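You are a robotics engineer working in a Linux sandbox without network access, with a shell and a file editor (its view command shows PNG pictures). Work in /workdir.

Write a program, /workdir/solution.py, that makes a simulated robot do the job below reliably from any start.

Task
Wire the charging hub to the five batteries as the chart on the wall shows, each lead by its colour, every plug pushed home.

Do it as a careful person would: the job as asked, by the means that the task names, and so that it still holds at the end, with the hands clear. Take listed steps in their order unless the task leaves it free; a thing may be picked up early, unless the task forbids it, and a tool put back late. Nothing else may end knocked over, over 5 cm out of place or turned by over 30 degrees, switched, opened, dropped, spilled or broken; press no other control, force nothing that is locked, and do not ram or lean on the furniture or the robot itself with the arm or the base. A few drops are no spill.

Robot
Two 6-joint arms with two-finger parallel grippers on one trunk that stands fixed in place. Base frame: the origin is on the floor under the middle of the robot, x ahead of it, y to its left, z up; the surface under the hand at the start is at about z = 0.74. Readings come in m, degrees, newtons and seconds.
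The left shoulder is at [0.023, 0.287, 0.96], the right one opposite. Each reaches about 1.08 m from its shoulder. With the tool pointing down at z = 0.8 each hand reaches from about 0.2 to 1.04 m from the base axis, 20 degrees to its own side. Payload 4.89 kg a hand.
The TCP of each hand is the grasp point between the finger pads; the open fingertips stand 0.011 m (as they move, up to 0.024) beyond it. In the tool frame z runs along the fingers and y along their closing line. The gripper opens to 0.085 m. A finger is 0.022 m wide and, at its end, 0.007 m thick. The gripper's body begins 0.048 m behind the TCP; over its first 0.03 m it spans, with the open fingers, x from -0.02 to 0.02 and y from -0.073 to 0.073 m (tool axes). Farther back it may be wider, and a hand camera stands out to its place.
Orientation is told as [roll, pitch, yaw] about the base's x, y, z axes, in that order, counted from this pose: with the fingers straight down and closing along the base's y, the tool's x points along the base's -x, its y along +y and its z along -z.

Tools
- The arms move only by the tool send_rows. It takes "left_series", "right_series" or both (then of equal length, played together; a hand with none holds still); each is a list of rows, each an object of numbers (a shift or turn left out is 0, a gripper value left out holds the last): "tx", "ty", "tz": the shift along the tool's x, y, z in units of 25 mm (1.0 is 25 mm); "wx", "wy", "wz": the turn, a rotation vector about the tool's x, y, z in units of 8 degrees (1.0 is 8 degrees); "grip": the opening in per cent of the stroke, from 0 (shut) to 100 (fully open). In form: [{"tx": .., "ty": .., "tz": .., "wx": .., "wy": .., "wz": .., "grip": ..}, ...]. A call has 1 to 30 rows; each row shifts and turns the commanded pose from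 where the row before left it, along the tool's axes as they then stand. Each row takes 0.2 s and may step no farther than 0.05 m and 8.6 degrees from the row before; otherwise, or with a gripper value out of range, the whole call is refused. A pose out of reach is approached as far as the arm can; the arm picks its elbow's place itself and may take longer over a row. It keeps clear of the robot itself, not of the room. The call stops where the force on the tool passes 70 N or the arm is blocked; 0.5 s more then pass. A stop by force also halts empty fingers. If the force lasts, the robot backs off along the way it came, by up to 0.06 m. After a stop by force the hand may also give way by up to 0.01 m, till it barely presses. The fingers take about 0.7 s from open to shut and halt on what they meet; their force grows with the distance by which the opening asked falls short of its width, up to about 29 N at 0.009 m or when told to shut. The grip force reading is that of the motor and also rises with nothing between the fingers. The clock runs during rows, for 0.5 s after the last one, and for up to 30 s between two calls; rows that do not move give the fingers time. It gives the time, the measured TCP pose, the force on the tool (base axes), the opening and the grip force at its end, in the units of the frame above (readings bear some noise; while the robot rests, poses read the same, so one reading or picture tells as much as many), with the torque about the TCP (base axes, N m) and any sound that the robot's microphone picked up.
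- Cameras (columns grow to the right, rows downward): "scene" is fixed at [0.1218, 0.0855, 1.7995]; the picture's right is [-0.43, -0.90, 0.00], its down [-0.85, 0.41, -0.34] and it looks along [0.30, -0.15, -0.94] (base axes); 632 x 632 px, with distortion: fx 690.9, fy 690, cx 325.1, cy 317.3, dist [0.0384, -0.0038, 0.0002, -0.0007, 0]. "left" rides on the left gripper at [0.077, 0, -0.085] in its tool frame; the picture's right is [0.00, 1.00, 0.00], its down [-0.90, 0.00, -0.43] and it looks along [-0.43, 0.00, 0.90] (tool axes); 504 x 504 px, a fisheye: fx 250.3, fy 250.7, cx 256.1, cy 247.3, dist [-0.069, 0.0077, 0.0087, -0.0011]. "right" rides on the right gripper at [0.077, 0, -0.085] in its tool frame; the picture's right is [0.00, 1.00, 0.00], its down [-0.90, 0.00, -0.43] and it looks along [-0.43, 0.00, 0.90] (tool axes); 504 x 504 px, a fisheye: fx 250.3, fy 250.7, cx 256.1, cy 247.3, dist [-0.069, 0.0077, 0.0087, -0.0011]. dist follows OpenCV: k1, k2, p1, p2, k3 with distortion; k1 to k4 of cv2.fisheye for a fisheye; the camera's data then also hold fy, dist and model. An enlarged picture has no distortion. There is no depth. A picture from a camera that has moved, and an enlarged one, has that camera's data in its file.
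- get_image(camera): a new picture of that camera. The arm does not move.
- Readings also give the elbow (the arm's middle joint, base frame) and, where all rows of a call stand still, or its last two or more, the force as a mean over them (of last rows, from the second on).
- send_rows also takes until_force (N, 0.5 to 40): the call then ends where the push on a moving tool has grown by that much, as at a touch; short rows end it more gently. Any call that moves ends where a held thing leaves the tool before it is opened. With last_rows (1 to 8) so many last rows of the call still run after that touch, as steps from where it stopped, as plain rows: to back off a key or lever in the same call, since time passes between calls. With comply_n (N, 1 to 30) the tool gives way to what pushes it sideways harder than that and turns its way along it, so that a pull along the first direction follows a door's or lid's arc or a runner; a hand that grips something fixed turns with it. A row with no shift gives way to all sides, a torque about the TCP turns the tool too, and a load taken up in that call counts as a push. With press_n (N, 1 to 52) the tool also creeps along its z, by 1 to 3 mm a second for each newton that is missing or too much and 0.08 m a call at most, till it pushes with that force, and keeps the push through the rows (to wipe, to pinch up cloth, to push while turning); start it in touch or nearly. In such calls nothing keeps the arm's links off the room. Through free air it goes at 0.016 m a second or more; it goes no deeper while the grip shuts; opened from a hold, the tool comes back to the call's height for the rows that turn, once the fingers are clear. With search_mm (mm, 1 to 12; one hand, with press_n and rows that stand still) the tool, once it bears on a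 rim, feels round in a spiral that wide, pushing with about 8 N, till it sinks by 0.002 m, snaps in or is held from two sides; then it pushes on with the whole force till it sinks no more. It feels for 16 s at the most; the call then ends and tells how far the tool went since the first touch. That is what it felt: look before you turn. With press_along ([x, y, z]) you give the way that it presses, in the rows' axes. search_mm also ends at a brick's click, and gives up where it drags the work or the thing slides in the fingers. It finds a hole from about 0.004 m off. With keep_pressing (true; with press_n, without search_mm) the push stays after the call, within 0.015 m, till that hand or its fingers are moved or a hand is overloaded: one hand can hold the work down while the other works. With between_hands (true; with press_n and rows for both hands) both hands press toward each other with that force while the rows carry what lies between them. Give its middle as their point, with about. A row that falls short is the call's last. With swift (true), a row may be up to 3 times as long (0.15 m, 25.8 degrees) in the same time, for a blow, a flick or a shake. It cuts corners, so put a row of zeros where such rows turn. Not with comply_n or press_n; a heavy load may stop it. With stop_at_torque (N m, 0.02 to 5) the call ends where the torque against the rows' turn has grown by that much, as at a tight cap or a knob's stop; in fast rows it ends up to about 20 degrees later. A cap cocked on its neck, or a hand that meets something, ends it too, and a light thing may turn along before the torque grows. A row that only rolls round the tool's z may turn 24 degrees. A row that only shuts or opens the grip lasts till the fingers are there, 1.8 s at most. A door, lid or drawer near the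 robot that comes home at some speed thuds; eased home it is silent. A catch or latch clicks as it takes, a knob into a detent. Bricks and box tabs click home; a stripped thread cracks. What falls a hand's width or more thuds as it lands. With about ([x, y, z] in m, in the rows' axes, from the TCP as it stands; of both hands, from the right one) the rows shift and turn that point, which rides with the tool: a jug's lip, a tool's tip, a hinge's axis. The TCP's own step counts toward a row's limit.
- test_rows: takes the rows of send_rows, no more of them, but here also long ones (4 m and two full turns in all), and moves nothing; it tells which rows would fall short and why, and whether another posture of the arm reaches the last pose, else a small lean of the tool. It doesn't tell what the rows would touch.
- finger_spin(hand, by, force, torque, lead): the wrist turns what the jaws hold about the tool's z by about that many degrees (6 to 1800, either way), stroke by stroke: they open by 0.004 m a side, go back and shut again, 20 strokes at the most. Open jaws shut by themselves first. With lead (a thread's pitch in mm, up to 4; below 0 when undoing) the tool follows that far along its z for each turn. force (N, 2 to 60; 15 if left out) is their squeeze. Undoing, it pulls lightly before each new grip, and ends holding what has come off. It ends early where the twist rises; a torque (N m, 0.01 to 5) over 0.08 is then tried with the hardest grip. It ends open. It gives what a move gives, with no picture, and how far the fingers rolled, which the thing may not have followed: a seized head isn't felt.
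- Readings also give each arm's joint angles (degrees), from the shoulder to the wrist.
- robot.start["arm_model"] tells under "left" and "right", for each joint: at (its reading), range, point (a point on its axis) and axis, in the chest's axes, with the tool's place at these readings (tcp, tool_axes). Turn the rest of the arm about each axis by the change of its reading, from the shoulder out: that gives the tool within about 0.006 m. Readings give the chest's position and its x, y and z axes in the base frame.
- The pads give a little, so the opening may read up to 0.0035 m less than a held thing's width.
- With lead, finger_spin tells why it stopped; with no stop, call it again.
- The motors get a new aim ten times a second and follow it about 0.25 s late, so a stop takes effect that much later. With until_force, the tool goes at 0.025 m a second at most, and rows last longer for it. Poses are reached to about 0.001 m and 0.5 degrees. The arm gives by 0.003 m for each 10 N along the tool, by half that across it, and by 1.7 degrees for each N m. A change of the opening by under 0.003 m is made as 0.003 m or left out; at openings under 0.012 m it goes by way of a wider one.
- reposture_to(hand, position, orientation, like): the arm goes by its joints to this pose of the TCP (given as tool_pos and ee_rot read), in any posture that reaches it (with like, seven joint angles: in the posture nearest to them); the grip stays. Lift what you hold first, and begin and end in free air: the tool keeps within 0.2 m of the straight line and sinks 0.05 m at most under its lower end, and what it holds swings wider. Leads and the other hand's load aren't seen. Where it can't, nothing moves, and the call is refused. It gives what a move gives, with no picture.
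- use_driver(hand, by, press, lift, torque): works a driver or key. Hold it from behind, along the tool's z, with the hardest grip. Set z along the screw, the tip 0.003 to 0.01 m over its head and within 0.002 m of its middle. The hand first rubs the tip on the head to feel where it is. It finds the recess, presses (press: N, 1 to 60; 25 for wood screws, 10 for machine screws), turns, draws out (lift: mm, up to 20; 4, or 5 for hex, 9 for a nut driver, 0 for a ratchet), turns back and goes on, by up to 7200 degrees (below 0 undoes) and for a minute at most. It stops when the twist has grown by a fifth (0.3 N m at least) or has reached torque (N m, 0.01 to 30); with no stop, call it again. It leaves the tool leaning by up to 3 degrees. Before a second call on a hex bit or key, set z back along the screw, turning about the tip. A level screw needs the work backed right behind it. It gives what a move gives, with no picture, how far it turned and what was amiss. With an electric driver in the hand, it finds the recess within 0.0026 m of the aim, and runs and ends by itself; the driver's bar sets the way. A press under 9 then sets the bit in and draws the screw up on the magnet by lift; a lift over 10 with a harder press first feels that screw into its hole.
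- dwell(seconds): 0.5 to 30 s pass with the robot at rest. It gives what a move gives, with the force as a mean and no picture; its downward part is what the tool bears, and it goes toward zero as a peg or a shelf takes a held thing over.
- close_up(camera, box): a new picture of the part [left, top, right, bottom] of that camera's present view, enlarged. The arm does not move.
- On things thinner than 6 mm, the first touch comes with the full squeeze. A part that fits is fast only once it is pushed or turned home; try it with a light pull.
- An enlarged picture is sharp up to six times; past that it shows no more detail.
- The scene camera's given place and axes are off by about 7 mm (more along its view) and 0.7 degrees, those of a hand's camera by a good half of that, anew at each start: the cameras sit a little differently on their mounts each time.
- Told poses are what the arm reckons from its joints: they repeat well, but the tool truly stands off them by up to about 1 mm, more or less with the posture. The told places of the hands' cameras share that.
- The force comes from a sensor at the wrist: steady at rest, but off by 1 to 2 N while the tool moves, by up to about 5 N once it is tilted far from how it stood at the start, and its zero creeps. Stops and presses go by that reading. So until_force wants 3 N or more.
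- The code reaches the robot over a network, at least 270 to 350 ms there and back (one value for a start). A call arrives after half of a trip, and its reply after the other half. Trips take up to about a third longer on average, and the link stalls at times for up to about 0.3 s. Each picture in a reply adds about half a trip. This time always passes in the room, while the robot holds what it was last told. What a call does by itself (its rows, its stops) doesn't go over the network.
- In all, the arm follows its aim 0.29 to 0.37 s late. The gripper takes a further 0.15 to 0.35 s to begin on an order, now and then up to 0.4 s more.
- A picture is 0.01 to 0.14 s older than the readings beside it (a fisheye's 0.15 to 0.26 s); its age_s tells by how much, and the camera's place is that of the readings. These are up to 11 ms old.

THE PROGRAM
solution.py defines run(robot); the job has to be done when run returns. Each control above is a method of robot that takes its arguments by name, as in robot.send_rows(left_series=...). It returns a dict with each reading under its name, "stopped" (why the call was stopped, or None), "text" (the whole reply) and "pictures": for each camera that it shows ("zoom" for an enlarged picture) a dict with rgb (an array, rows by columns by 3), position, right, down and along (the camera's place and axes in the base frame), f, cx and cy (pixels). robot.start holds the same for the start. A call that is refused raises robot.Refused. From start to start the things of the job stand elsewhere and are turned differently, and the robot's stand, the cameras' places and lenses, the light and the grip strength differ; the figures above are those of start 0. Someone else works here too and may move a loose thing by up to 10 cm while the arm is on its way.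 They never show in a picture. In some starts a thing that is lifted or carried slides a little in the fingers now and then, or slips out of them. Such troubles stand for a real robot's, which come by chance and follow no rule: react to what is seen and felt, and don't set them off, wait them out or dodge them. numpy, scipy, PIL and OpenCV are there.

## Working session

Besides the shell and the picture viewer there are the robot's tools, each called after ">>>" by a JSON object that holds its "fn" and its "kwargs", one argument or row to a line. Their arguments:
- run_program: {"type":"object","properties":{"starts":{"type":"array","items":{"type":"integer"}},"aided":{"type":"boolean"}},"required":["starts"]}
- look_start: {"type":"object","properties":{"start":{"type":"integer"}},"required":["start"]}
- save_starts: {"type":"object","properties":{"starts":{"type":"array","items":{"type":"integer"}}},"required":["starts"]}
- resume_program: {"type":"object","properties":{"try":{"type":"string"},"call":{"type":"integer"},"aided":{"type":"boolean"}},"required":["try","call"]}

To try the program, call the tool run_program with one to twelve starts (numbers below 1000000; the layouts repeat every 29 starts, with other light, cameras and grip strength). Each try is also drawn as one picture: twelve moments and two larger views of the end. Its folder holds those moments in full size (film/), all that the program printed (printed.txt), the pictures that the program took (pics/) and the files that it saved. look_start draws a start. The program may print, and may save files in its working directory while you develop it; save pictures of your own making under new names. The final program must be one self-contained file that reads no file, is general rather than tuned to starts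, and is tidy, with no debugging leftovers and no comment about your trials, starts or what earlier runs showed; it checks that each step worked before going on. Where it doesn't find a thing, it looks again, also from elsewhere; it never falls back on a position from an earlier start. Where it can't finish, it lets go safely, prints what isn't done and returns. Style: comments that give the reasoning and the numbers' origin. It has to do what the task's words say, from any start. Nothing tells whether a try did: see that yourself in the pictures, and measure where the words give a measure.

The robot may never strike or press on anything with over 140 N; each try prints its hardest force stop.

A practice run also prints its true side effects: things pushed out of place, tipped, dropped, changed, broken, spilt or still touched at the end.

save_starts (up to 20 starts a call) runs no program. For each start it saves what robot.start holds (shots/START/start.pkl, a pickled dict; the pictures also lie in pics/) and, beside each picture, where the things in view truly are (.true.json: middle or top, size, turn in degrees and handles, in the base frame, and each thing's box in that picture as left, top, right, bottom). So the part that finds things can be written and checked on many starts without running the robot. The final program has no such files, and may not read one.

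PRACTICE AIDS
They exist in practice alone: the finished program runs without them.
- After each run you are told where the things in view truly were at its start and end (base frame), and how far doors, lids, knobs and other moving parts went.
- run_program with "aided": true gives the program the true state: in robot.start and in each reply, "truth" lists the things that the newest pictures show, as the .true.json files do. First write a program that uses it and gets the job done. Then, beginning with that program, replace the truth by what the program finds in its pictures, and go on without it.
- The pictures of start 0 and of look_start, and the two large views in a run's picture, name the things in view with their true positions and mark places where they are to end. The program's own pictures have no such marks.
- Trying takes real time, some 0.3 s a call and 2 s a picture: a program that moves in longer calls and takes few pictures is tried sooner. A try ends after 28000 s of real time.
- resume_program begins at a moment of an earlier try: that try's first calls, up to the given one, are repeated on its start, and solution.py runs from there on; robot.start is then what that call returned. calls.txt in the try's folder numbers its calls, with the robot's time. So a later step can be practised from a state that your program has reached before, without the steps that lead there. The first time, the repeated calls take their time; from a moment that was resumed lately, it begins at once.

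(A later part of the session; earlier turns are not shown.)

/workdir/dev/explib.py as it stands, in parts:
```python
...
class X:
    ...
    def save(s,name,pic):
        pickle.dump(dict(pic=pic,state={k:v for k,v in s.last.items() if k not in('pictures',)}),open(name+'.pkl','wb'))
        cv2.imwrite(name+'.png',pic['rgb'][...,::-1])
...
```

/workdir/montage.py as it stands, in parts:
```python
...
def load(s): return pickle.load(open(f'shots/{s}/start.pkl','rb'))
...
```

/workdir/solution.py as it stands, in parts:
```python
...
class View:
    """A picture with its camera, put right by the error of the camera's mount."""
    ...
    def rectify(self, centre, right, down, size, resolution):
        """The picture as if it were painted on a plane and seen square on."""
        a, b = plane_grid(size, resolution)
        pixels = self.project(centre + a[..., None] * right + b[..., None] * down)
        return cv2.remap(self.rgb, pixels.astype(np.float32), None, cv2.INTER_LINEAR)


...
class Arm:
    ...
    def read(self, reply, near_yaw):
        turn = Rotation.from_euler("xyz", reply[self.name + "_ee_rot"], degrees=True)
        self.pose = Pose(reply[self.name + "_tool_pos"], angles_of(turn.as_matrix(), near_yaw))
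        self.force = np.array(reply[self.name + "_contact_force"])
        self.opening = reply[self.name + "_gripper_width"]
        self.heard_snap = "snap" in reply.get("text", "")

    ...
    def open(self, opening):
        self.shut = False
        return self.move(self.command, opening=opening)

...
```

View /workdir/runs/063_start271/film.png

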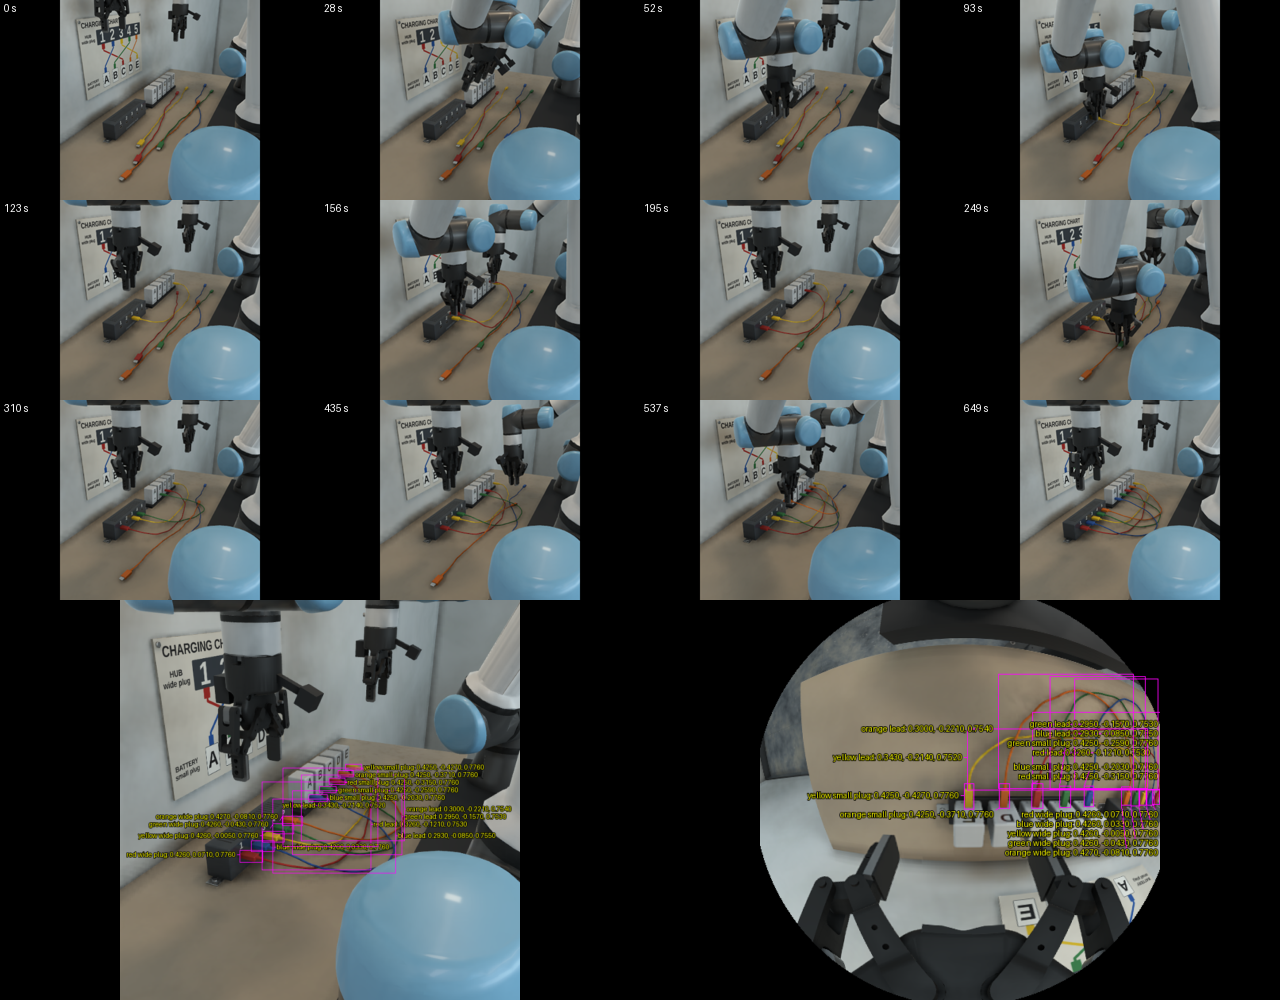

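>>> {"fn": "run_program", "kwargs": {
  "starts": [272,273,274,275,276,277,278,279,280,281,282,283]
}}

```text
start 272: the program ran to its end; ended at 607 s after 324 calls; force stops 0; side effects: none; picture: runs/064_start272/film.png
truly, at the start (base frame, m): red lead middle [0.431, -0.148, 0.742]; red wide plug middle [0.431, 0.126, 0.744], turned 0.0 degrees; red small plug middle [0.433, -0.422, 0.744], turned -180.0 degrees; blue lead middle [0.319, -0.063, 0.742]; blue wide plug middle [0.326, 0.212, 0.744], turned -2.0 degrees; blue small plug middle [0.312, -0.336, 0.744], turned 178.0 degrees; yellow lead middle [0.356, -0.13, 0.742]; yellow wide plug middle [0.351, 0.144, 0.744], turned 2.0 degrees; yellow small plug middle [0.35, -0.404, 0.744], turned 176.0 degrees; green lead middle [0.38, -0.196, 0.742]; green wide plug middle [0.395, 0.079, 0.744], turned -3.0 degrees; green small plug middle [0.365, -0.469, 0.744], turned 177.0 degrees; orange lead middle [0.236, -0.073, 0.742]; orange wide plug middle [0.214, 0.2, 0.744], turned 5.0 degrees; orange small plug middle [0.259, -0.346, 0.744], turned -175.0 degrees
truly, at the end (base frame, m): red lead middle [0.325, -0.072, 0.753]; red wide plug middle [0.426, 0.121, 0.776], turned -90.0 degrees; red small plug middle [0.425, -0.265, 0.776], turned -90.0 degrees; blue lead middle [0.294, -0.041, 0.752]; blue wide plug middle [0.426, 0.083, 0.775], turned -90.0 degrees; blue small plug middle [0.425, -0.153, 0.776], turned -90.0 degrees; yellow lead middle [0.339, -0.166, 0.759]; yellow wide plug middle [0.426, 0.045, 0.776], turned -90.0 degrees; yellow small plug middle [0.425, -0.377, 0.776], turned -90.0 degrees; green lead middle [0.322, -0.151, 0.754]; green wide plug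 middle [0.427, 0.007, 0.776], turned -90.0 degrees; green small plug middle [0.425, -0.209, 0.776], turned -90.0 degrees; orange lead middle [0.299, -0.175, 0.755]; orange wide plug middle [0.427, -0.031, 0.776], turned -90.0 degrees; orange small plug middle [0.425, -0.321, 0.776], turned -90.0 degrees

start 273: the program ran to its end; ended at 456 s after 255 calls; force stops 0; side effects: none; picture: runs/064_start273/film.png
truly, at the start (base frame, m): red lead middle [0.416, 0.162, 0.742]; red wide plug middle [0.404, 0.435, 0.744], turned 5.0 degrees; red small plug middle [0.44, -0.109, 0.744], turned -177.0 degrees; blue lead middle [0.391, -0.052, 0.743]; blue wide plug middle [0.406, 0.221, 0.747], turned 2.0 degrees; blue small plug middle [0.346, -0.32, 0.744], turned 171.0 degrees; yellow lead middle [0.456, 0.039, 0.742]; yellow wide plug middle [0.443, 0.313, 0.744], turned 3.0 degrees; yellow small plug middle [0.468, -0.234, 0.744], turned -177.0 degrees; green lead middle [0.379, -0.036, 0.742]; green wide plug middle [0.357, 0.237, 0.744], turned 5.0 degrees; green small plug middle [0.405, -0.305, 0.744], turned 176.0 degrees; orange lead middle [0.307, 0.057, 0.742]; orange wide plug middle [0.286, 0.331, 0.744], turned 4.0 degrees; orange small plug middle [0.327, -0.215, 0.744], turned -176.0 degrees
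truly, at the end (base frame, m): red lead middle [0.383, 0.077, 0.752]; red wide plug middle [0.476, 0.271, 0.776], turned -90.0 degrees; red small plug middle [0.475, -0.115, 0.776], turned -90.0 degrees; blue lead middle [0.347, 0.096, 0.753]; blue wide plug middle [0.477, 0.233, 0.776], turned -90.0 degrees; blue small plug middle [0.475, -0.003, 0.776], turned -90.0 degrees; yellow lead middle [0.389, -0.014, 0.754]; yellow wide plug middle [0.477, 0.195, 0.776], turned -90.0 degrees; yellow small plug middle [0.475, -0.227, 0.776], turned -90.0 degrees; green lead middle [0.344, 0.034, 0.754]; green wide plug middle [0.477, 0.157, 0.776], turned -90.0 degrees; green small plug middle [0.475, -0.059, 0.776], turned -90.0 degrees; orange lead middle [0.35, -0.033, 0.753]; orange wide plug middle [0.477, 0.119, 0.776], turned -90.0 degrees; orange small plug middle [0.475, -0.171, 0.776], turned -90.0 degrees

start 274: the program ran to its end; ended at 589 s after 329 calls; force stops 0; side effects: none; picture: runs/064_start274/film.png
truly, at the start (base frame, m): red lead middle [0.354, -0.028, 0.742]; red wide plug middle [0.346, 0.246, 0.744], turned 1.0 degrees; red small plug middle [0.361, -0.301, 0.744], turned -179.0 degrees; blue lead middle [0.3, -0.249, 0.742]; blue wide plug middle [0.248, 0.019, 0.745], turned 23.0 degrees; blue small plug middle [0.336, -0.52, 0.744], turned -173.0 degrees; yellow lead middle [0.424, -0.118, 0.742]; yellow wide plug middle [0.422, 0.157, 0.744], turned 0.0 degrees; yellow small plug middle [0.427, -0.391, 0.744], turned -180.0 degrees; green lead middle [0.31, -0.135, 0.743]; green wide plug middle [0.269, 0.136, 0.745], turned 8.0 degrees; green small plug middle [0.351, -0.406, 0.744], turned -172.0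 degrees; orange lead middle [0.272, -0.025, 0.742]; orange wide plug middle [0.286, 0.249, 0.744], turned -3.0 degrees; orange small plug middle [0.257, -0.297, 0.744], turned 177.0 degrees
truly, at the end (base frame, m): red lead middle [0.375, -0.12, 0.754]; red wide plug middle [0.477, 0.071, 0.776], turned -90.0 degrees; red small plug middle [0.475, -0.315, 0.776], turned -90.0 degrees; blue lead middle [0.347, -0.104, 0.754]; blue wide plug middle [0.476, 0.033, 0.776], turned -90.0 degrees; blue small plug middle [0.475, -0.203, 0.776], turned -90.0 degrees; yellow lead middle [0.392, -0.215, 0.753]; yellow wide plug middle [0.477, -0.005, 0.776], turned -90.0 degrees; yellow small plug middle [0.475, -0.427, 0.776], turned -90.0 degrees; green lead middle [0.341, -0.149, 0.754]; green wide plug middle [0.476, -0.043, 0.776], turned -90.0 degrees; green small plug middle [0.475, -0.259, 0.776], turned -90.0 degrees; orange lead middle [0.349, -0.228, 0.756]; orange wide plug middle [0.476, -0.081, 0.776], turned -90.0 degrees; orange small plug middle [0.475, -0.371, 0.776], turned -90.0 degrees

start 275: the program ran to its end; ended at 495 s after 276 calls; force stops 0; side effects: none; picture: runs/064_start275/film.png
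truly, at the start (base frame, m): red lead middle [0.426, 0.082, 0.742]; red wide plug middle [0.482, 0.35, 0.744], turned -12.0 degrees; red small plug middle [0.374, -0.186, 0.744], turned 169.0 degrees; blue lead middle [0.302, -0.158, 0.742]; blue wide plug middle [0.29, 0.116, 0.744], turned 3.0 degrees; blue small plug middle [0.314, -0.431, 0.744], turned -177.0 degrees; yellow lead middle [0.423, -0.052, 0.742]; yellow wide plug middle [0.47, 0.219, 0.744], turned -13.0 degrees; yellow small plug middle [0.392, -0.323, 0.744], turned 174.0 degrees; green lead middle [0.36, -0.119, 0.742]; green wide plug middle [0.341, 0.155, 0.744], turned 4.0 degrees; green small plug middle [0.378, -0.391, 0.744], turned -176.0 degrees; orange lead middle [0.26, 0.105, 0.742]; orange wide plug middle [0.269, 0.379, 0.744], turned -2.0 degrees; orange small plug middle [0.25, -0.168, 0.744], turned 178.0 degrees
truly, at the end (base frame, m): red lead middle [0.375, -0.02, 0.754]; red wide plug middle [0.477, 0.171, 0.776], turned -90.0 degrees; red small plug middle [0.475, -0.215, 0.776], turned -90.0 degrees; blue lead middle [0.36, -0.025, 0.754]; blue wide plug middle [0.476, 0.133, 0.776], turned -90.0 degrees; blue small plug middle [0.475, -0.103, 0.776], turned -90.0 degrees; yellow lead middle [0.393, -0.117, 0.753]; yellow wide plug middle [0.477, 0.095, 0.776], turned -90.0 degrees; yellow small plug middle [0.475, -0.327, 0.776], turned -90.0 degrees; green lead middle [0.341, -0.049, 0.754]; green wide plug middle [0.477, 0.057, 0.776], turned -90.0 degrees; green small plug middle [0.475, -0.159, 0.776], turned -90.0 degrees; orange lead middle [0.356, -0.103, 0.756]; orange wide plug middle [0.476, 0.019, 0.776], turned -90.0 degrees; orange small plug middle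 [0.475, -0.271, 0.776], turned -90.0 degrees

start 276: the program ran to its end; ended at 494 s after 287 calls; force stops 0; side effects: none; picture: runs/064_start276/film.png
truly, at the start (base frame, m): red lead middle [0.41, 0.095, 0.742]; red wide plug middle [0.431, 0.369, 0.744], turned -4.0 degrees; red small plug middle [0.39, -0.177, 0.744], turned 176.0 degrees; blue lead middle [0.308, 0.129, 0.742]; blue wide plug middle [0.363, 0.397, 0.744], turned -10.0 degrees; blue small plug middle [0.266, -0.135, 0.744], turned -170.0 degrees; yellow lead middle [0.444, -0.055, 0.742]; yellow wide plug middle [0.434, 0.219, 0.744], turned 2.0 degrees; yellow small plug middle [0.454, -0.328, 0.744], turned -178.0 degrees; green lead middle [0.338, -0.001, 0.743]; green wide plug middle [0.326, 0.274, 0.745], turned 3.0 degrees; green small plug middle [0.344, -0.274, 0.744], turned -179.0 degrees; orange lead middle [0.28, 0.049, 0.743]; orange wide plug middle [0.304, 0.305, 0.744], turned -23.0 degrees; orange small plug middle [0.299, -0.204, 0.744], turned 157.0 degrees
truly, at the end (base frame, m): red lead middle [0.377, 0.079, 0.753]; red wide plug middle [0.477, 0.271, 0.776], turned -90.0 degrees; red small plug middle [0.475, -0.115, 0.776], turned -90.0 degrees; blue lead middle [0.343, 0.113, 0.754]; blue wide plug middle [0.477, 0.233, 0.776], turned -90.0 degrees; blue small plug middle [0.475, -0.003, 0.775], turned -90.0 degrees; yellow lead middle [0.392, -0.016, 0.753]; yellow wide plug middle [0.477, 0.195, 0.776], turned -90.0 degrees; yellow small plug middle [0.475, -0.227, 0.776], turned -90.0 degrees; green lead middle [0.343, 0.032, 0.755]; green wide plug middle [0.477, 0.157, 0.776], turned -90.0 degrees; green small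 plug middle [0.475, -0.059, 0.776], turned -90.0 degrees; orange lead middle [0.349, -0.026, 0.754]; orange wide plug middle [0.477, 0.119, 0.776], turned -90.0 degrees; orange small plug middle [0.475, -0.171, 0.776], turned -90.0 degrees

start 277: the program ran to its end; ended at 584 s after 348 calls; force stops 0; side effects: none; picture: runs/064_start277/film.png
truly, at the start (base frame, m): red lead middle [0.497, 0.026, 0.742]; red wide plug middle [0.479, 0.3, 0.744], turned 4.0 degrees; red small plug middle [0.495, -0.245, 0.744], turned 170.0 degrees; blue lead middle [0.343, -0.162, 0.742]; blue wide plug middle [0.328, 0.112, 0.744], turned 3.0 degrees; blue small plug middle [0.358, -0.435, 0.744], turned -177.0 degrees; yellow lead middle [0.52, -0.041, 0.742]; yellow wide plug middle [0.509, 0.233, 0.744], turned 2.0 degrees; yellow small plug middle [0.53, -0.314, 0.744], turned 176.0 degrees; green lead middle [0.463, -0.168, 0.742]; green wide plug middle [0.402, 0.1, 0.744], turned 13.0 degrees; green small plug middle [0.524, -0.434, 0.744], turned -167.0 degrees; orange lead middle [0.382, 0.084, 0.742]; orange wide plug middle [0.4, 0.358, 0.744], turned -4.0 degrees; orange small plug middle [0.365, -0.188, 0.744], turned 176.0 degrees
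truly, at the end (base frame, m): red lead middle [0.432, -0.022, 0.752]; red wide plug middle [0.526, 0.171, 0.776], turned -90.0 degrees; red small plug middle [0.525, -0.215, 0.775], turned -90.0 degrees; blue lead middle [0.409, -0.026, 0.755]; blue wide plug middle [0.526, 0.133, 0.776], turned -90.0 degrees; blue small plug middle [0.525, -0.103, 0.776], turned -90.0 degrees; yellow lead middle [0.439, -0.114, 0.754]; yellow wide plug middle [0.526, 0.095, 0.776], turned -90.0 degrees; yellow small plug middle [0.525, -0.327, 0.776], turned -90.0 degrees; green lead middle [0.393, -0.049, 0.754]; green wide plug middle [0.526, 0.057, 0.776], turned -90.0 degrees; green small plug middle [0.525, -0.159, 0.776], turned -90.0 degrees; orange lead middle [0.405, -0.103, 0.756]; orange wide plug middle [0.526, 0.019, 0.776], turned -90.0 degrees; orange small plug middle [0.525, -0.271, 0.776], turned -90.0 degrees

start 278: the program ran to its end; ended at 459 s after 259 calls; force stops 0; side effects: none; picture: runs/064_start278/film.png
truly, at the start (base frame, m): red lead middle [0.362, 0.097, 0.743]; red wide plug middle [0.334, 0.368, 0.744], turned 4.0 degrees; red small plug middle [0.395, -0.173, 0.744], turned -175.0 degrees; blue lead middle [0.251, -0.03, 0.742]; blue wide plug middle [0.233, 0.244, 0.744], turned 9.0 degrees; blue small plug middle [0.263, -0.303, 0.744], turned -178.0 degrees; yellow lead middle [0.35, 0.021, 0.743]; yellow wide plug middle [0.372, 0.294, 0.744], turned -7.0 degrees; yellow small plug middle [0.329, -0.251, 0.744], turned 175.0 degrees; green lead middle [0.344, 0.111, 0.743]; green wide plug middle [0.398, 0.378, 0.744], turned -8.0 degrees; green small plug middle [0.303, -0.157, 0.744], turned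 169.0 degrees; orange lead middle [0.259, 0.134, 0.742]; orange wide plug middle [0.24, 0.406, 0.744], turned 8.0 degrees; orange small plug middle [0.268, -0.138, 0.744], turned 178.0 degrees
truly, at the end (base frame, m): red lead middle [0.324, 0.077, 0.753]; red wide plug middle [0.426, 0.271, 0.776], turned -90.0 degrees; red small plug middle [0.425, -0.115, 0.776], turned -90.0 degrees; blue lead middle [0.294, 0.108, 0.754]; blue wide plug middle [0.426, 0.233, 0.776], turned -90.0 degrees; blue small plug middle [0.425, -0.003, 0.776], turned -90.0 degrees; yellow lead middle [0.343, -0.014, 0.755]; yellow wide plug middle [0.427, 0.195, 0.776], turned -90.0 degrees; yellow small plug middle [0.425, -0.227, 0.776], turned -90.0 degrees; green lead middle [0.302, 0.042, 0.753]; green wide plug middle [0.426, 0.157, 0.776], turned -90.0 degrees; green small plug middle [0.425, -0.059, 0.776], turned -90.0 degrees; orange lead middle [0.299, -0.032, 0.755]; orange wide plug middle [0.427, 0.119, 0.776], turned -90.0 degrees; orange small plug middle [0.425, -0.171, 0.776], turned -90.0 degrees

start 279: the program ran to its end; ended at 521 s after 297 calls; force stops 0; side effects: none; picture: runs/064_start279/film.png
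truly, at the start (base frame, m): red lead middle [0.355, 0.118, 0.743]; red wide plug middle [0.305, 0.388, 0.744], turned 11.0 degrees; red small plug middle [0.407, -0.149, 0.744], turned -176.0 degrees; blue lead middle [0.331, -0.027, 0.744]; blue wide plug middle [0.374, 0.241, 0.744], turned 1.0 degrees; blue small plug middle [0.254, -0.287, 0.744], turned 170.0 degrees; yellow lead middle [0.38, 0.005, 0.742]; yellow wide plug middle [0.393, 0.278, 0.744], turned -4.0 degrees; yellow small plug middle [0.37, -0.265, 0.744], turned -180.0 degrees; green lead middle [0.273, 0.056, 0.742]; green wide plug middle [0.218, 0.322, 0.744], turned 1.0 degrees; green small plug middle [0.334, -0.207, 0.744], turned -179.0 degrees; orange lead middle [0.258, 0.044, 0.743]; orange wide plug middle [0.288, 0.315, 0.744], turned -4.0 degrees; orange small plug middle [0.245, -0.227, 0.744], turned 175.0 degrees
truly, at the end (base frame, m): red lead middle [0.325, 0.079, 0.753]; red wide plug middle [0.427, 0.271, 0.776], turned -90.0 degrees; red small plug middle [0.425, -0.115, 0.776], turned -90.0 degrees; blue lead middle [0.295, 0.108, 0.753]; blue wide plug middle [0.426, 0.233, 0.776], turned -90.0 degrees; blue small plug middle [0.425, -0.003, 0.776], turned -90.0 degrees; yellow lead middle [0.346, -0.016, 0.752]; yellow wide plug middle [0.427, 0.195, 0.776], turned -90.0 degrees; yellow small plug middle [0.425, -0.227, 0.776], turned -90.0 degrees; green lead middle [0.291, 0.042, 0.755]; green wide plug middle [0.426, 0.157, 0.776], turned -90.0 degrees; green small plug middle [0.425, -0.059, 0.776], turned -90.0 degrees; orange lead middle [0.299, -0.023, 0.755]; orange wide plug middle [0.427, 0.119, 0.776], turned -90.0 degrees; orange small plug middle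 [0.425, -0.171, 0.776], turned -90.0 degrees

start 280: the program ran to its end; ended at 554 s after 311 calls; force stops 0; side effects: none; picture: runs/064_start280/film.png
truly, at the start (base frame, m): red lead middle [0.416, 0.022, 0.742]; red wide plug middle [0.421, 0.296, 0.744], turned -1.0 degrees; red small plug middle [0.411, -0.252, 0.744], turned 180.0 degrees; blue lead middle [0.325, -0.126, 0.742]; blue wide plug middle [0.318, 0.148, 0.744], turned 2.0 degrees; blue small plug middle [0.333, -0.399, 0.744], turned -178.0 degrees; yellow lead middle [0.472, -0.128, 0.742]; yellow wide plug middle [0.476, 0.147, 0.745], turned 6.0 degrees; yellow small plug middle [0.461, -0.401, 0.744], turned 178.0 degrees; green lead middle [0.51, 0.003, 0.743]; green wide plug middle [0.5, 0.278, 0.744], turned 2.0 degrees; green small plug middle [0.519, -0.27, 0.744], turned -178.0 degrees; orange lead middle [0.477, 0.084, 0.742]; orange wide plug middle [0.532, 0.351, 0.744], turned -11.0 degrees; orange small plug middle [0.437, -0.184, 0.744], turned -178.0 degrees
truly, at the end (base frame, m): red lead middle [0.429, -0.033, 0.754]; red wide plug middle [0.526, 0.171, 0.775], turned -90.0 degrees; red small plug middle [0.525, -0.215, 0.776], turned -90.0 degrees; blue lead middle [0.393, 0.015, 0.754]; blue wide plug middle [0.526, 0.133, 0.776], turned -90.0 degrees; blue small plug middle [0.525, -0.103, 0.776], turned -90.0 degrees; yellow lead middle [0.443, -0.116, 0.752]; yellow wide plug middle [0.526, 0.095, 0.776], turned -90.0 degrees; yellow small plug middle [0.525, -0.327, 0.776], turned -90.0 degrees; green lead middle [0.415, -0.101, 0.753]; green wide plug middle [0.526, 0.057, 0.776], turned -90.0 degrees; green small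 plug middle [0.525, -0.159, 0.776], turned -90.0 degrees; orange lead middle [0.421, -0.094, 0.756]; orange wide plug middle [0.526, 0.019, 0.776], turned -90.0 degrees; orange small plug middle [0.525, -0.271, 0.776], turned -90.0 degrees

start 281: the program ran to its end; ended at 519 s after 289 calls; force stops 0; side effects: none; picture: runs/064_start281/film.png
truly, at the start (base frame, m): red lead middle [0.368, 0.091, 0.742]; red wide plug middle [0.358, 0.364, 0.744], turned 3.0 degrees; red small plug middle [0.333, -0.174, 0.744], turned 159.0 degrees; blue lead middle [0.267, -0.037, 0.742]; blue wide plug middle [0.267, 0.237, 0.744], turned 0.0 degrees; blue small plug middle [0.268, -0.311, 0.744], turned -180.0 degrees; yellow lead middle [0.421, -0.064, 0.743]; yellow wide plug middle [0.41, 0.193, 0.744], turned -25.0 degrees; yellow small plug middle [0.418, -0.327, 0.744], turned 169.0 degrees; green lead middle [0.421, 0.016, 0.742]; green wide plug middle [0.452, 0.289, 0.744], turned -7.0 degrees; green small plug middle [0.39, -0.255, 0.744], turned 173.0 degrees; orange lead middle [0.31, 0.084, 0.742]; orange wide plug middle [0.305, 0.358, 0.744], turned 1.0 degrees; orange small plug middle [0.302, -0.189, 0.744], turned 173.0 degrees
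truly, at the end (base frame, m): red lead middle [0.374, 0.028, 0.753]; red wide plug middle [0.477, 0.221, 0.776], turned -90.0 degrees; red small plug middle [0.475, -0.165, 0.776], turned -90.0 degrees; blue lead middle [0.343, 0.064, 0.754]; blue wide plug middle [0.476, 0.183, 0.776], turned -90.0 degrees; blue small plug middle [0.475, -0.053, 0.776], turned -90.0 degrees; yellow lead middle [0.392, -0.064, 0.754]; yellow wide plug middle [0.477, 0.145, 0.776], turned -90.0 degrees; yellow small plug middle [0.475, -0.277, 0.776], turned -90.0 degrees; green lead middle [0.377, -0.036, 0.755]; green wide plug middle [0.476, 0.107, 0.776], turned -90.0 degrees; green small plug middle [0.475, -0.109, 0.776], turned -90.0 degrees; orange lead middle [0.349, -0.077, 0.754]; orange wide plug middle [0.477, 0.069, 0.776], turned -90.0 degrees; orange small plug middle [0.475, -0.221, 0.776], turned -90.0 degrees

start 282: the program ran to its end; ended at 516 s after 298 calls; force stops 0; side effects: none; picture: runs/064_start282/film.png
truly, at the start (base frame, m): red lead middle [0.41, 0.008, 0.742]; red wide plug middle [0.398, 0.282, 0.744], turned 2.0 degrees; red small plug middle [0.422, -0.265, 0.744], turned -177.0 degrees; blue lead middle [0.247, -0.183, 0.742]; blue wide plug middle [0.207, 0.089, 0.744], turned 9.0 degrees; blue small plug middle [0.29, -0.453, 0.744], turned -171.0 degrees; yellow lead middle [0.378, -0.138, 0.742]; yellow wide plug middle [0.379, 0.136, 0.744], turned 4.0 degrees; yellow small plug middle [0.367, -0.411, 0.744], turned 177.0 degrees; green lead middle [0.313, -0.095, 0.742]; green wide plug middle [0.301, 0.18, 0.744], turned 3.0 degrees; green small plug middle [0.325, -0.368, 0.744], turned -178.0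 degrees; orange lead middle [0.262, -0.083, 0.742]; orange wide plug middle [0.228, 0.188, 0.744], turned 5.0 degrees; orange small plug middle [0.34, -0.341, 0.745], turned -151.0 degrees
truly, at the end (base frame, m): red lead middle [0.333, -0.02, 0.752]; red wide plug middle [0.426, 0.171, 0.776], turned -90.0 degrees; red small plug middle [0.425, -0.215, 0.776], turned -90.0 degrees; blue lead middle [0.292, 0.015, 0.755]; blue wide plug middle [0.427, 0.133, 0.776], turned -90.0 degrees; blue small plug middle [0.425, -0.103, 0.776], turned -90.0 degrees; yellow lead middle [0.339, -0.115, 0.754]; yellow wide plug middle [0.427, 0.095, 0.776], turned -90.0 degrees; yellow small plug middle [0.425, -0.327, 0.776], turned -90.0 degrees; green lead middle [0.291, -0.056, 0.755]; green wide plug middle [0.426, 0.057, 0.776], turned -90.0 degrees; green small plug middle [0.425, -0.159, 0.776], turned -90.0 degrees; orange lead middle [0.299, -0.125, 0.754]; orange wide plug middle [0.427, 0.019, 0.776], turned -90.0 degrees; orange small plug middle [0.425, -0.271, 0.776], turned -90.0 degrees

start 283: the program ran to its end; ended at 485 s after 280 calls; force stops 0; side effects: none; picture: runs/064_start283/film.png
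truly, at the start (base frame, m): red lead middle [0.24, 0.034, 0.742]; red wide plug middle [0.276, 0.304, 0.744], turned 6.0 degrees; red small plug middle [0.206, -0.237, 0.744], turned 174.0 degrees; blue lead middle [0.361, -0.035, 0.742]; blue wide plug middle [0.332, 0.238, 0.744], turned 7.0 degrees; blue small plug middle [0.396, -0.306, 0.745], turned -168.0 degrees; yellow lead middle [0.391, -0.189, 0.742]; yellow wide plug middle [0.409, 0.085, 0.744], turned -3.0 degrees; yellow small plug middle [0.379, -0.46, 0.744], turned 180.0 degrees; green lead middle [0.258, -0.121, 0.743]; green wide plug middle [0.211, 0.145, 0.744], turned -3.0 degrees; green small plug middle [0.295, -0.389, 0.744], turned -170.0 degrees; orange lead middle [0.27, 0.009, 0.743]; orange wide plug middle [0.219, 0.278, 0.744], turned 10.0 degrees; orange small plug middle [0.313, -0.26, 0.744], turned -170.0 degrees
truly, at the end (base frame, m): red lead middle [0.323, -0.071, 0.758]; red wide plug middle [0.427, 0.121, 0.776], turned -90.0 degrees; red small plug middle [0.425, -0.265, 0.776], turned -90.0 degrees; blue lead middle [0.312, -0.064, 0.754]; blue wide plug middle [0.427, 0.083, 0.776], turned -90.0 degrees; blue small plug middle [0.425, -0.153, 0.776], turned -90.0 degrees; yellow lead middle [0.344, -0.166, 0.752]; yellow wide plug middle [0.426, 0.045, 0.776], turned -90.0 degrees; yellow small plug middle [0.425, -0.377, 0.776], turned -90.0 degrees; green lead middle [0.302, -0.134, 0.753]; green wide plug middle [0.427, 0.007, 0.776], turned -90.0 degrees; green small plug middle [0.425, -0.209, 0.776], turned -90.0 degrees; orange lead middle [0.301, -0.179, 0.753]; orange wide plug middle [0.427, -0.031, 0.776], turned -90.0 degrees; orange small plug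 middle [0.425, -0.321, 0.776], turned -90.0 degrees
```

>>> {"fn": "run_program", "kwargs": {
  "starts": [229,243,284,285,286,287,288]
}}

```text
start 229: the program ran to its end; ended at 488 s after 264 calls; force stops 0; side effects: none; picture: runs/065_start229/film.png
truly, at the start (base frame, m): red lead middle [0.476, -0.175, 0.742]; red wide plug middle [0.476, 0.099, 0.744], turned 0.0 degrees; red small plug middle [0.476, -0.449, 0.744], turned -180.0 degrees; blue lead middle [0.273, -0.159, 0.742]; blue wide plug middle [0.255, 0.115, 0.744], turned 4.0 degrees; blue small plug middle [0.291, -0.431, 0.744], turned -176.0 degrees; yellow lead middle [0.405, -0.058, 0.742]; yellow wide plug middle [0.396, 0.216, 0.744], turned 2.0 degrees; yellow small plug middle [0.413, -0.331, 0.744], turned -178.0 degrees; green lead middle [0.367, -0.125, 0.742]; green wide plug middle [0.358, 0.15, 0.744], turned 2.0 degrees; green small plug middle [0.376, -0.398, 0.744], turned -178.0 degrees; orange lead middle [0.292, 0.011, 0.742]; orange wide plug middle [0.288, 0.286, 0.744], turned 1.0 degrees; orange small plug middle [0.296, -0.262, 0.744], turned -179.0 degrees
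truly, at the end (base frame, m): red lead middle [0.38, -0.074, 0.752]; red wide plug middle [0.476, 0.121, 0.776], turned -90.0 degrees; red small plug middle [0.475, -0.265, 0.776], turned -90.0 degrees; blue lead middle [0.344, -0.041, 0.754]; blue wide plug middle [0.476, 0.083, 0.776], turned -90.0 degrees; blue small plug middle [0.475, -0.153, 0.776], turned -90.0 degrees; yellow lead middle [0.391, -0.164, 0.754]; yellow wide plug middle [0.476, 0.045, 0.776], turned -90.0 degrees; yellow small plug middle [0.475, -0.377, 0.776], turned -90.0 degrees; green lead middle [0.342, -0.111, 0.754]; green wide plug middle [0.477, 0.007, 0.776], turned -90.0 degrees; green small plug middle [0.475, -0.209, 0.776], turned -90.0 degrees; orange lead middle [0.35, -0.184, 0.754]; orange wide plug middle [0.477, -0.031, 0.776], turned -90.0 degrees; orange small plug middle [0.475, -0.321, 0.776], turned -90.0 degrees

start 243: the program ran to its end; ended at 574 s after 303 calls; force stops 0; side effects: none; picture: runs/065_start243/film.png
truly, at the start (base frame, m): red lead middle [0.431, -0.148, 0.742]; red wide plug middle [0.431, 0.126, 0.744], turned 0.0 degrees; red small plug middle [0.433, -0.422, 0.744], turned -180.0 degrees; blue lead middle [0.319, -0.063, 0.742]; blue wide plug middle [0.326, 0.212, 0.744], turned -2.0 degrees; blue small plug middle [0.312, -0.336, 0.744], turned 178.0 degrees; yellow lead middle [0.356, -0.13, 0.742]; yellow wide plug middle [0.351, 0.144, 0.744], turned 2.0 degrees; yellow small plug middle [0.35, -0.404, 0.744], turned 176.0 degrees; green lead middle [0.38, -0.196, 0.742]; green wide plug middle [0.395, 0.079, 0.744], turned -3.0 degrees; green small plug middle [0.365, -0.469, 0.744], turned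 177.0 degrees; orange lead middle [0.236, -0.073, 0.742]; orange wide plug middle [0.214, 0.2, 0.744], turned 5.0 degrees; orange small plug middle [0.259, -0.346, 0.744], turned -175.0 degrees
truly, at the end (base frame, m): red lead middle [0.338, -0.067, 0.757]; red wide plug middle [0.427, 0.121, 0.776], turned -90.0 degrees; red small plug middle [0.425, -0.265, 0.776], turned -90.0 degrees; blue lead middle [0.307, -0.067, 0.755]; blue wide plug middle [0.427, 0.083, 0.776], turned -90.0 degrees; blue small plug middle [0.425, -0.153, 0.776], turned -90.0 degrees; yellow lead middle [0.341, -0.163, 0.761]; yellow wide plug middle [0.426, 0.045, 0.776], turned -90.0 degrees; yellow small plug middle [0.425, -0.377, 0.776], turned -90.0 degrees; green lead middle [0.29, -0.098, 0.753]; green wide plug middle [0.426, 0.007, 0.776], turned -90.0 degrees; green small plug middle [0.425, -0.209, 0.776], turned -90.0 degrees; orange lead middle [0.299, -0.177, 0.755]; orange wide plug middle [0.426, -0.031, 0.776], turned -90.0 degrees; orange small plug middle [0.425, -0.321, 0.776], turned -90.0 degrees

start 284: the program ran to its end; ended at 913 s after 506 calls; force stops 0; side effects: none; picture: runs/065_start284/film.png
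truly, at the start (base frame, m): red lead middle [0.413, -0.169, 0.742]; red wide plug middle [0.422, 0.105, 0.744], turned -2.0 degrees; red small plug middle [0.404, -0.442, 0.744], turned 178.0 degrees; blue lead middle [0.222, -0.16, 0.742]; blue wide plug middle [0.23, 0.114, 0.744], turned -3.0 degrees; blue small plug middle [0.215, -0.433, 0.744], turned 178.0 degrees; yellow lead middle [0.371, -0.038, 0.742]; yellow wide plug middle [0.392, 0.236, 0.744], turned -4.0 degrees; yellow small plug middle [0.35, -0.31, 0.744], turned 176.0 degrees; green lead middle [0.313, -0.196, 0.743]; green wide plug middle [0.247, 0.066, 0.745], turned 29.0 degrees; green small plug middle [0.337, -0.468, 0.744], turned -176.0 degrees; orange lead middle [0.291, -0.02, 0.742]; orange wide plug middle [0.324, 0.252, 0.744], turned -7.0 degrees; orange small plug middle [0.259, -0.291, 0.744], turned 173.0 degrees
truly, at the end (base frame, m): red lead middle [0.325, -0.07, 0.752]; red wide plug middle [0.426, 0.121, 0.776], turned -90.0 degrees; red small plug middle [0.425, -0.265, 0.776], turned -90.0 degrees; blue lead middle [0.292, -0.033, 0.755]; blue wide plug middle [0.427, 0.083, 0.776], turned -90.0 degrees; blue small plug middle [0.425, -0.153, 0.776], turned -90.0 degrees; yellow lead middle [0.346, -0.167, 0.752]; yellow wide plug middle [0.426, 0.045, 0.776], turned -90.0 degrees; yellow small plug middle [0.425, -0.377, 0.776], turned -90.0 degrees; green lead middle [0.293, -0.108, 0.755]; green wide plug middle [0.426, 0.007, 0.776], turned -90.0 degrees; green small plug middle [0.425, -0.209, 0.776], turned -90.0 degrees; orange lead middle [0.299, -0.176, 0.755]; orange wide plug middle [0.427, -0.031, 0.776], turned -90.0 degrees; orange small plug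 middle [0.425, -0.321, 0.776], turned -90.0 degrees

start 285: the program ran to its end; ended at 516 s after 292 calls; force stops 0; side effects: none; picture: runs/065_start285/film.png
truly, at the start (base frame, m): red lead middle [0.496, 0.036, 0.742]; red wide plug middle [0.496, 0.311, 0.744], turned -5.0 degrees; red small plug middle [0.501, -0.237, 0.744], turned -177.0 degrees; blue lead middle [0.338, -0.042, 0.742]; blue wide plug middle [0.316, 0.232, 0.744], turned 4.0 degrees; blue small plug middle [0.359, -0.314, 0.744], turned -176.0 degrees; yellow lead middle [0.459, -0.022, 0.743]; yellow wide plug middle [0.506, 0.247, 0.745], turned -16.0 degrees; yellow small plug middle [0.452, -0.29, 0.744], turned -166.0 degrees; green lead middle [0.449, -0.036, 0.742]; green wide plug middle [0.402, 0.234, 0.744], turned 10.0 degrees; green small plug middle [0.496, -0.305, 0.744], turned -170.0 degrees; orange lead middle [0.393, 0.142, 0.742]; orange wide plug middle [0.371, 0.415, 0.744], turned 5.0 degrees; orange small plug middle [0.416, -0.131, 0.744], turned -175.0 degrees
truly, at the end (base frame, m): red lead middle [0.426, 0.03, 0.752]; red wide plug middle [0.527, 0.221, 0.776], turned -90.0 degrees; red small plug middle [0.525, -0.165, 0.776], turned -90.0 degrees; blue lead middle [0.394, 0.059, 0.754]; blue wide plug middle [0.526, 0.183, 0.776], turned -90.0 degrees; blue small plug middle [0.525, -0.053, 0.776], turned -90.0 degrees; yellow lead middle [0.439, -0.065, 0.756]; yellow wide plug middle [0.526, 0.145, 0.776], turned -90.0 degrees; yellow small plug middle [0.525, -0.277, 0.775], turned -90.0 degrees; green lead middle [0.398, -0.024, 0.753]; green wide plug middle [0.526, 0.107, 0.776], turned -90.0 degrees;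 green small plug middle [0.525, -0.109, 0.776], turned -90.0 degrees; orange lead middle [0.399, -0.081, 0.756]; orange wide plug middle [0.526, 0.069, 0.776], turned -90.0 degrees; orange small plug middle [0.525, -0.221, 0.775], turned -90.0 degrees

start 286: the program ran to its end; ended at 496 s after 274 calls; force stops 0; side effects: none; picture: runs/065_start286/film.png
truly, at the start (base frame, m): red lead middle [0.373, 0.002, 0.742]; red wide plug middle [0.369, 0.276, 0.744], turned 1.0 degrees; red small plug middle [0.378, -0.272, 0.744], turned -179.0 degrees; blue lead middle [0.311, -0.049, 0.742]; blue wide plug middle [0.316, 0.226, 0.744], turned -1.0 degrees; blue small plug middle [0.309, -0.322, 0.744], turned 179.0 degrees; yellow lead middle [0.412, -0.074, 0.742]; yellow wide plug middle [0.427, 0.2, 0.744], turned -3.0 degrees; yellow small plug middle [0.397, -0.347, 0.744], turned 177.0 degrees; green lead middle [0.322, -0.152, 0.743]; green wide plug middle [0.256, 0.111, 0.744], turned 26.0 degrees; green small plug middle [0.348, -0.423, 0.744], turned -175.0 degrees; orange lead middle [0.206, -0.004, 0.742]; orange wide plug middle [0.207, 0.27, 0.744], turned 0.0 degrees; orange small plug middle [0.206, -0.277, 0.744], turned 180.0 degrees
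truly, at the end (base frame, m): red lead middle [0.328, -0.071, 0.751]; red wide plug middle [0.426, 0.121, 0.776], turned -90.0 degrees; red small plug middle [0.425, -0.265, 0.776], turned -90.0 degrees; blue lead middle [0.299, -0.059, 0.753]; blue wide plug middle [0.426, 0.083, 0.776], turned -90.0 degrees; blue small plug middle [0.425, -0.153, 0.776], turned -90.0 degrees; yellow lead middle [0.341, -0.164, 0.754]; yellow wide plug middle [0.426, 0.045, 0.776], turned -90.0 degrees; yellow small plug middle [0.425, -0.377, 0.776], turned -90.0 degrees; green lead middle [0.291, -0.09, 0.753]; green wide plug middle [0.426, 0.007, 0.776], turned -90.0 degrees; green small plug middle [0.425, -0.209, 0.776], turned -90.0 degrees; orange lead middle [0.299, -0.174, 0.755]; orange wide plug middle [0.427, -0.031, 0.776], turned -90.0 degrees; orange small plug middle [0.425, -0.321, 0.776], turned -90.0 degrees

start 287: the program ran to its end; ended at 561 s after 307 calls; force stops 0; side effects: none; picture: runs/065_start287/film.png
truly, at the start (base frame, m): red lead middle [0.476, -0.176, 0.742]; red wide plug middle [0.476, 0.099, 0.744], turned 0.0 degrees; red small plug middle [0.476, -0.449, 0.744], turned -180.0 degrees; blue lead middle [0.273, -0.159, 0.742]; blue wide plug middle [0.255, 0.115, 0.744], turned 4.0 degrees; blue small plug middle [0.291, -0.431, 0.744], turned -176.0 degrees; yellow lead middle [0.405, -0.058, 0.742]; yellow wide plug middle [0.396, 0.216, 0.744], turned 2.0 degrees; yellow small plug middle [0.413, -0.331, 0.744], turned -178.0 degrees; green lead middle [0.367, -0.125, 0.742]; green wide plug middle [0.358, 0.149, 0.744], turned 2.0 degrees; green small plug middle [0.375, -0.398, 0.744], turned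 -178.0 degrees; orange lead middle [0.292, 0.011, 0.742]; orange wide plug middle [0.289, 0.285, 0.744], turned 1.0 degrees; orange small plug middle [0.296, -0.262, 0.744], turned -179.0 degrees
truly, at the end (base frame, m): red lead middle [0.379, -0.073, 0.752]; red wide plug middle [0.477, 0.121, 0.776], turned -90.0 degrees; red small plug middle [0.475, -0.265, 0.776], turned -90.0 degrees; blue lead middle [0.344, -0.042, 0.753]; blue wide plug middle [0.476, 0.083, 0.776], turned -90.0 degrees; blue small plug middle [0.475, -0.153, 0.776], turned -90.0 degrees; yellow lead middle [0.391, -0.165, 0.753]; yellow wide plug middle [0.476, 0.045, 0.776], turned -90.0 degrees; yellow small plug middle [0.475, -0.377, 0.776], turned -90.0 degrees; green lead middle [0.341, -0.109, 0.753]; green wide plug middle [0.476, 0.007, 0.776], turned -90.0 degrees; green small plug middle [0.475, -0.209, 0.775], turned -90.0 degrees; orange lead middle [0.35, -0.184, 0.754]; orange wide plug middle [0.477, -0.031, 0.776], turned -90.0 degrees; orange small plug middle [0.475, -0.321, 0.776], turned -90.0 degrees

start 288: the program ran to its end; ended at 556 s after 307 calls; force stops 0; side effects: none; picture: runs/065_start288/film.png
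truly, at the start (base frame, m): red lead middle [0.421, 0.057, 0.742]; red wide plug middle [0.43, 0.332, 0.744], turned -2.0 degrees; red small plug middle [0.426, -0.215, 0.744], turned -172.0 degrees; blue lead middle [0.219, -0.081, 0.742]; blue wide plug middle [0.219, 0.194, 0.744], turned 0.0 degrees; blue small plug middle [0.219, -0.354, 0.744], turned -180.0 degrees; yellow lead middle [0.393, -0.028, 0.742]; yellow wide plug middle [0.361, 0.245, 0.744], turned 7.0 degrees; yellow small plug middle [0.425, -0.299, 0.744], turned -173.0 degrees; green lead middle [0.312, -0.176, 0.742]; green wide plug middle [0.291, 0.098, 0.744], turned 4.0 degrees; green small plug middle [0.332, -0.449, 0.744], turned -176.0 degrees; orange lead middle [0.263, 0.034, 0.742]; orange wide plug middle [0.277, 0.308, 0.744], turned -3.0 degrees; orange small plug middle [0.249, -0.239, 0.744], turned 177.0 degrees
truly, at the end (base frame, m): red lead middle [0.333, -0.068, 0.752]; red wide plug middle [0.427, 0.121, 0.776], turned -90.0 degrees; red small plug middle [0.425, -0.265, 0.776], turned -90.0 degrees; blue lead middle [0.292, -0.035, 0.756]; blue wide plug middle [0.427, 0.083, 0.776], turned -90.0 degrees; blue small plug middle [0.425, -0.153, 0.776], turned -90.0 degrees; yellow lead middle [0.34, -0.166, 0.754]; yellow wide plug middle [0.427, 0.045, 0.776], turned -90.0 degrees; yellow small plug middle [0.425, -0.377, 0.776], turned -90.0 degrees; green lead middle [0.292, -0.1, 0.754]; green wide plug middle [0.427, 0.007, 0.776], turned -90.0 degrees; green small plug middle [0.425, -0.209, 0.776], turned -90.0 degrees; orange lead middle [0.3, -0.177, 0.755]; orange wide plug middle [0.427, -0.031, 0.776], turned -90.0 degrees; orange small plug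 middle [0.425, -0.321, 0.776], turned -90.0 degrees
```

View /workdir/runs/065_start284/film.png

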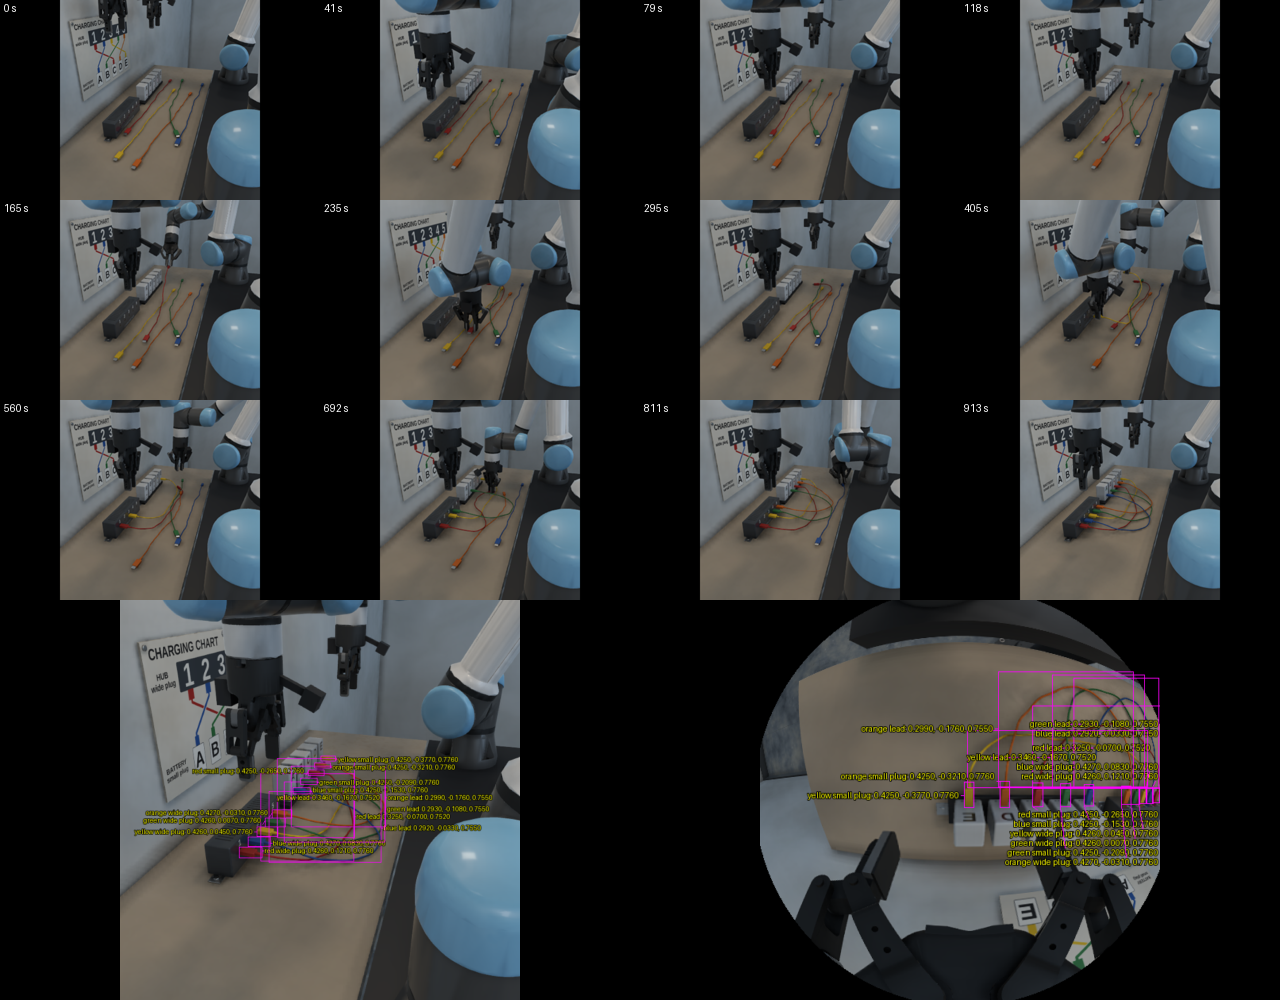

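```bash
cd /workdir; md5sum solution.py runs/06[345]_start*/solution.py | awk '{print $1}' | sort | uniq -c; cat runs/06[345]_start*/printed.txt | wc -c; python - <<'E'
import glob,json
from PIL import Image,ImageDraw
run='runs/065_start284'
fs=[]
for f in sorted(glob.glob(run+'/pics/*_left.json')):
    j=json.load(open(f))
    if j['along'][2]<-0.85 and 1.04<j['position'][2]<1.07: fs.append(f)
print(len(fs))
import sys
exec(open('solution.py').read())
ims=[]
def pic(f):
    j=json.load(open(f)); p={k:(np.array(v) if isinstance(v,list) and k!='dist' else v) for k,v in j.items()}
    p['rgb']=np.array(Image.open(f[:-4]+'png').convert('RGB')); return p
rs=sorted(glob.glob(run+'/pics/*_right.json'))
for f in fs:
    r=next((x for x in rs if x>f),None)
    if not r: continue
    a=View(pic(f),np.zeros(6)).rectify(np.array([0.32,0.14,0.745]),-Y,-X,(0.45,0.33),0.002)
    b=View(pic(r),np.zeros(6)).rectify(np.array([0.32,-0.31,0.745]),-Y,-X,(0.45,0.33),0.002)
    im=Image.fromarray((np.hstack([a,b])*1.2).clip(0,255).astype(np.uint8)); ImageDraw.Draw(im).text((3,3),f.split('/')[-1][:3],fill=(255,255,0)); ims.append(im)
w,h=ims[0].size; n=len(ims); W=Image.new('RGB',(w*3,h*((n+2)//3)))
for i,im in enumerate(ims): W.paste(im,((i%3)*w,(i//3)*h))
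W.save('dev/tmp_a.png'); print(W.size)
E
```

```text
     32 155026a05c256bc140c4a29502d25238
0
25Traceback (most recent call last):
  File "<stdin>", line 15, in <module>
TypeError: unsupported operand type(s) for +: 'function' and 'str'
```

View /workdir/dev/tmp_a.png

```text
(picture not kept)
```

```bash
cd /workdir; python - <<'E'
import glob,json
from PIL import Image,ImageDraw
exec(open('solution.py').read())
R='runs/065_start284'
fs=[]
for f in sorted(glob.glob(R+'/pics/*_left.json')):
    j=json.load(open(f))
    if j['along'][2]<-0.85 and 1.04<j['position'][2]<1.07: fs.append(f)
ims=[]
def pic(f):
    j=json.load(open(f)); p={k:(np.array(v) if isinstance(v,list) and k!='dist' else v) for k,v in j.items()}
    p['rgb']=np.array(Image.open(f[:-4]+'png').convert('RGB')); return p
rs=sorted(glob.glob(R+'/pics/*_right.json'))
for f in fs[1:]:
    r=next((x for x in rs if x>f),None)
    if not r: continue
    a=View(pic(f),np.zeros(6)).rectify(np.array([0.32,0.10,0.745]),-Y,-X,(0.45,0.33),0.002)
    b=View(pic(r),np.zeros(6)).rectify(np.array([0.32,-0.35,0.745]),-Y,-X,(0.45,0.33),0.002)
    im=Image.fromarray((np.hstack([a,b])*1.4).clip(0,255).astype(np.uint8)); ImageDraw.Draw(im).text((3,3),f.split('/')[-1][:3],fill=(255,255,0)); ims.append(im)
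w,h=ims[0].size; n=len(ims); W=Image.new('RGB',(w*3,h*((n+2)//3)))
for i,im in enumerate(ims): W.paste(im,((i%3)*w,(i//3)*h))
W.save('dev/tmp_b.png'); print(W.size)
E
```

```text
(1350, 1320)
```

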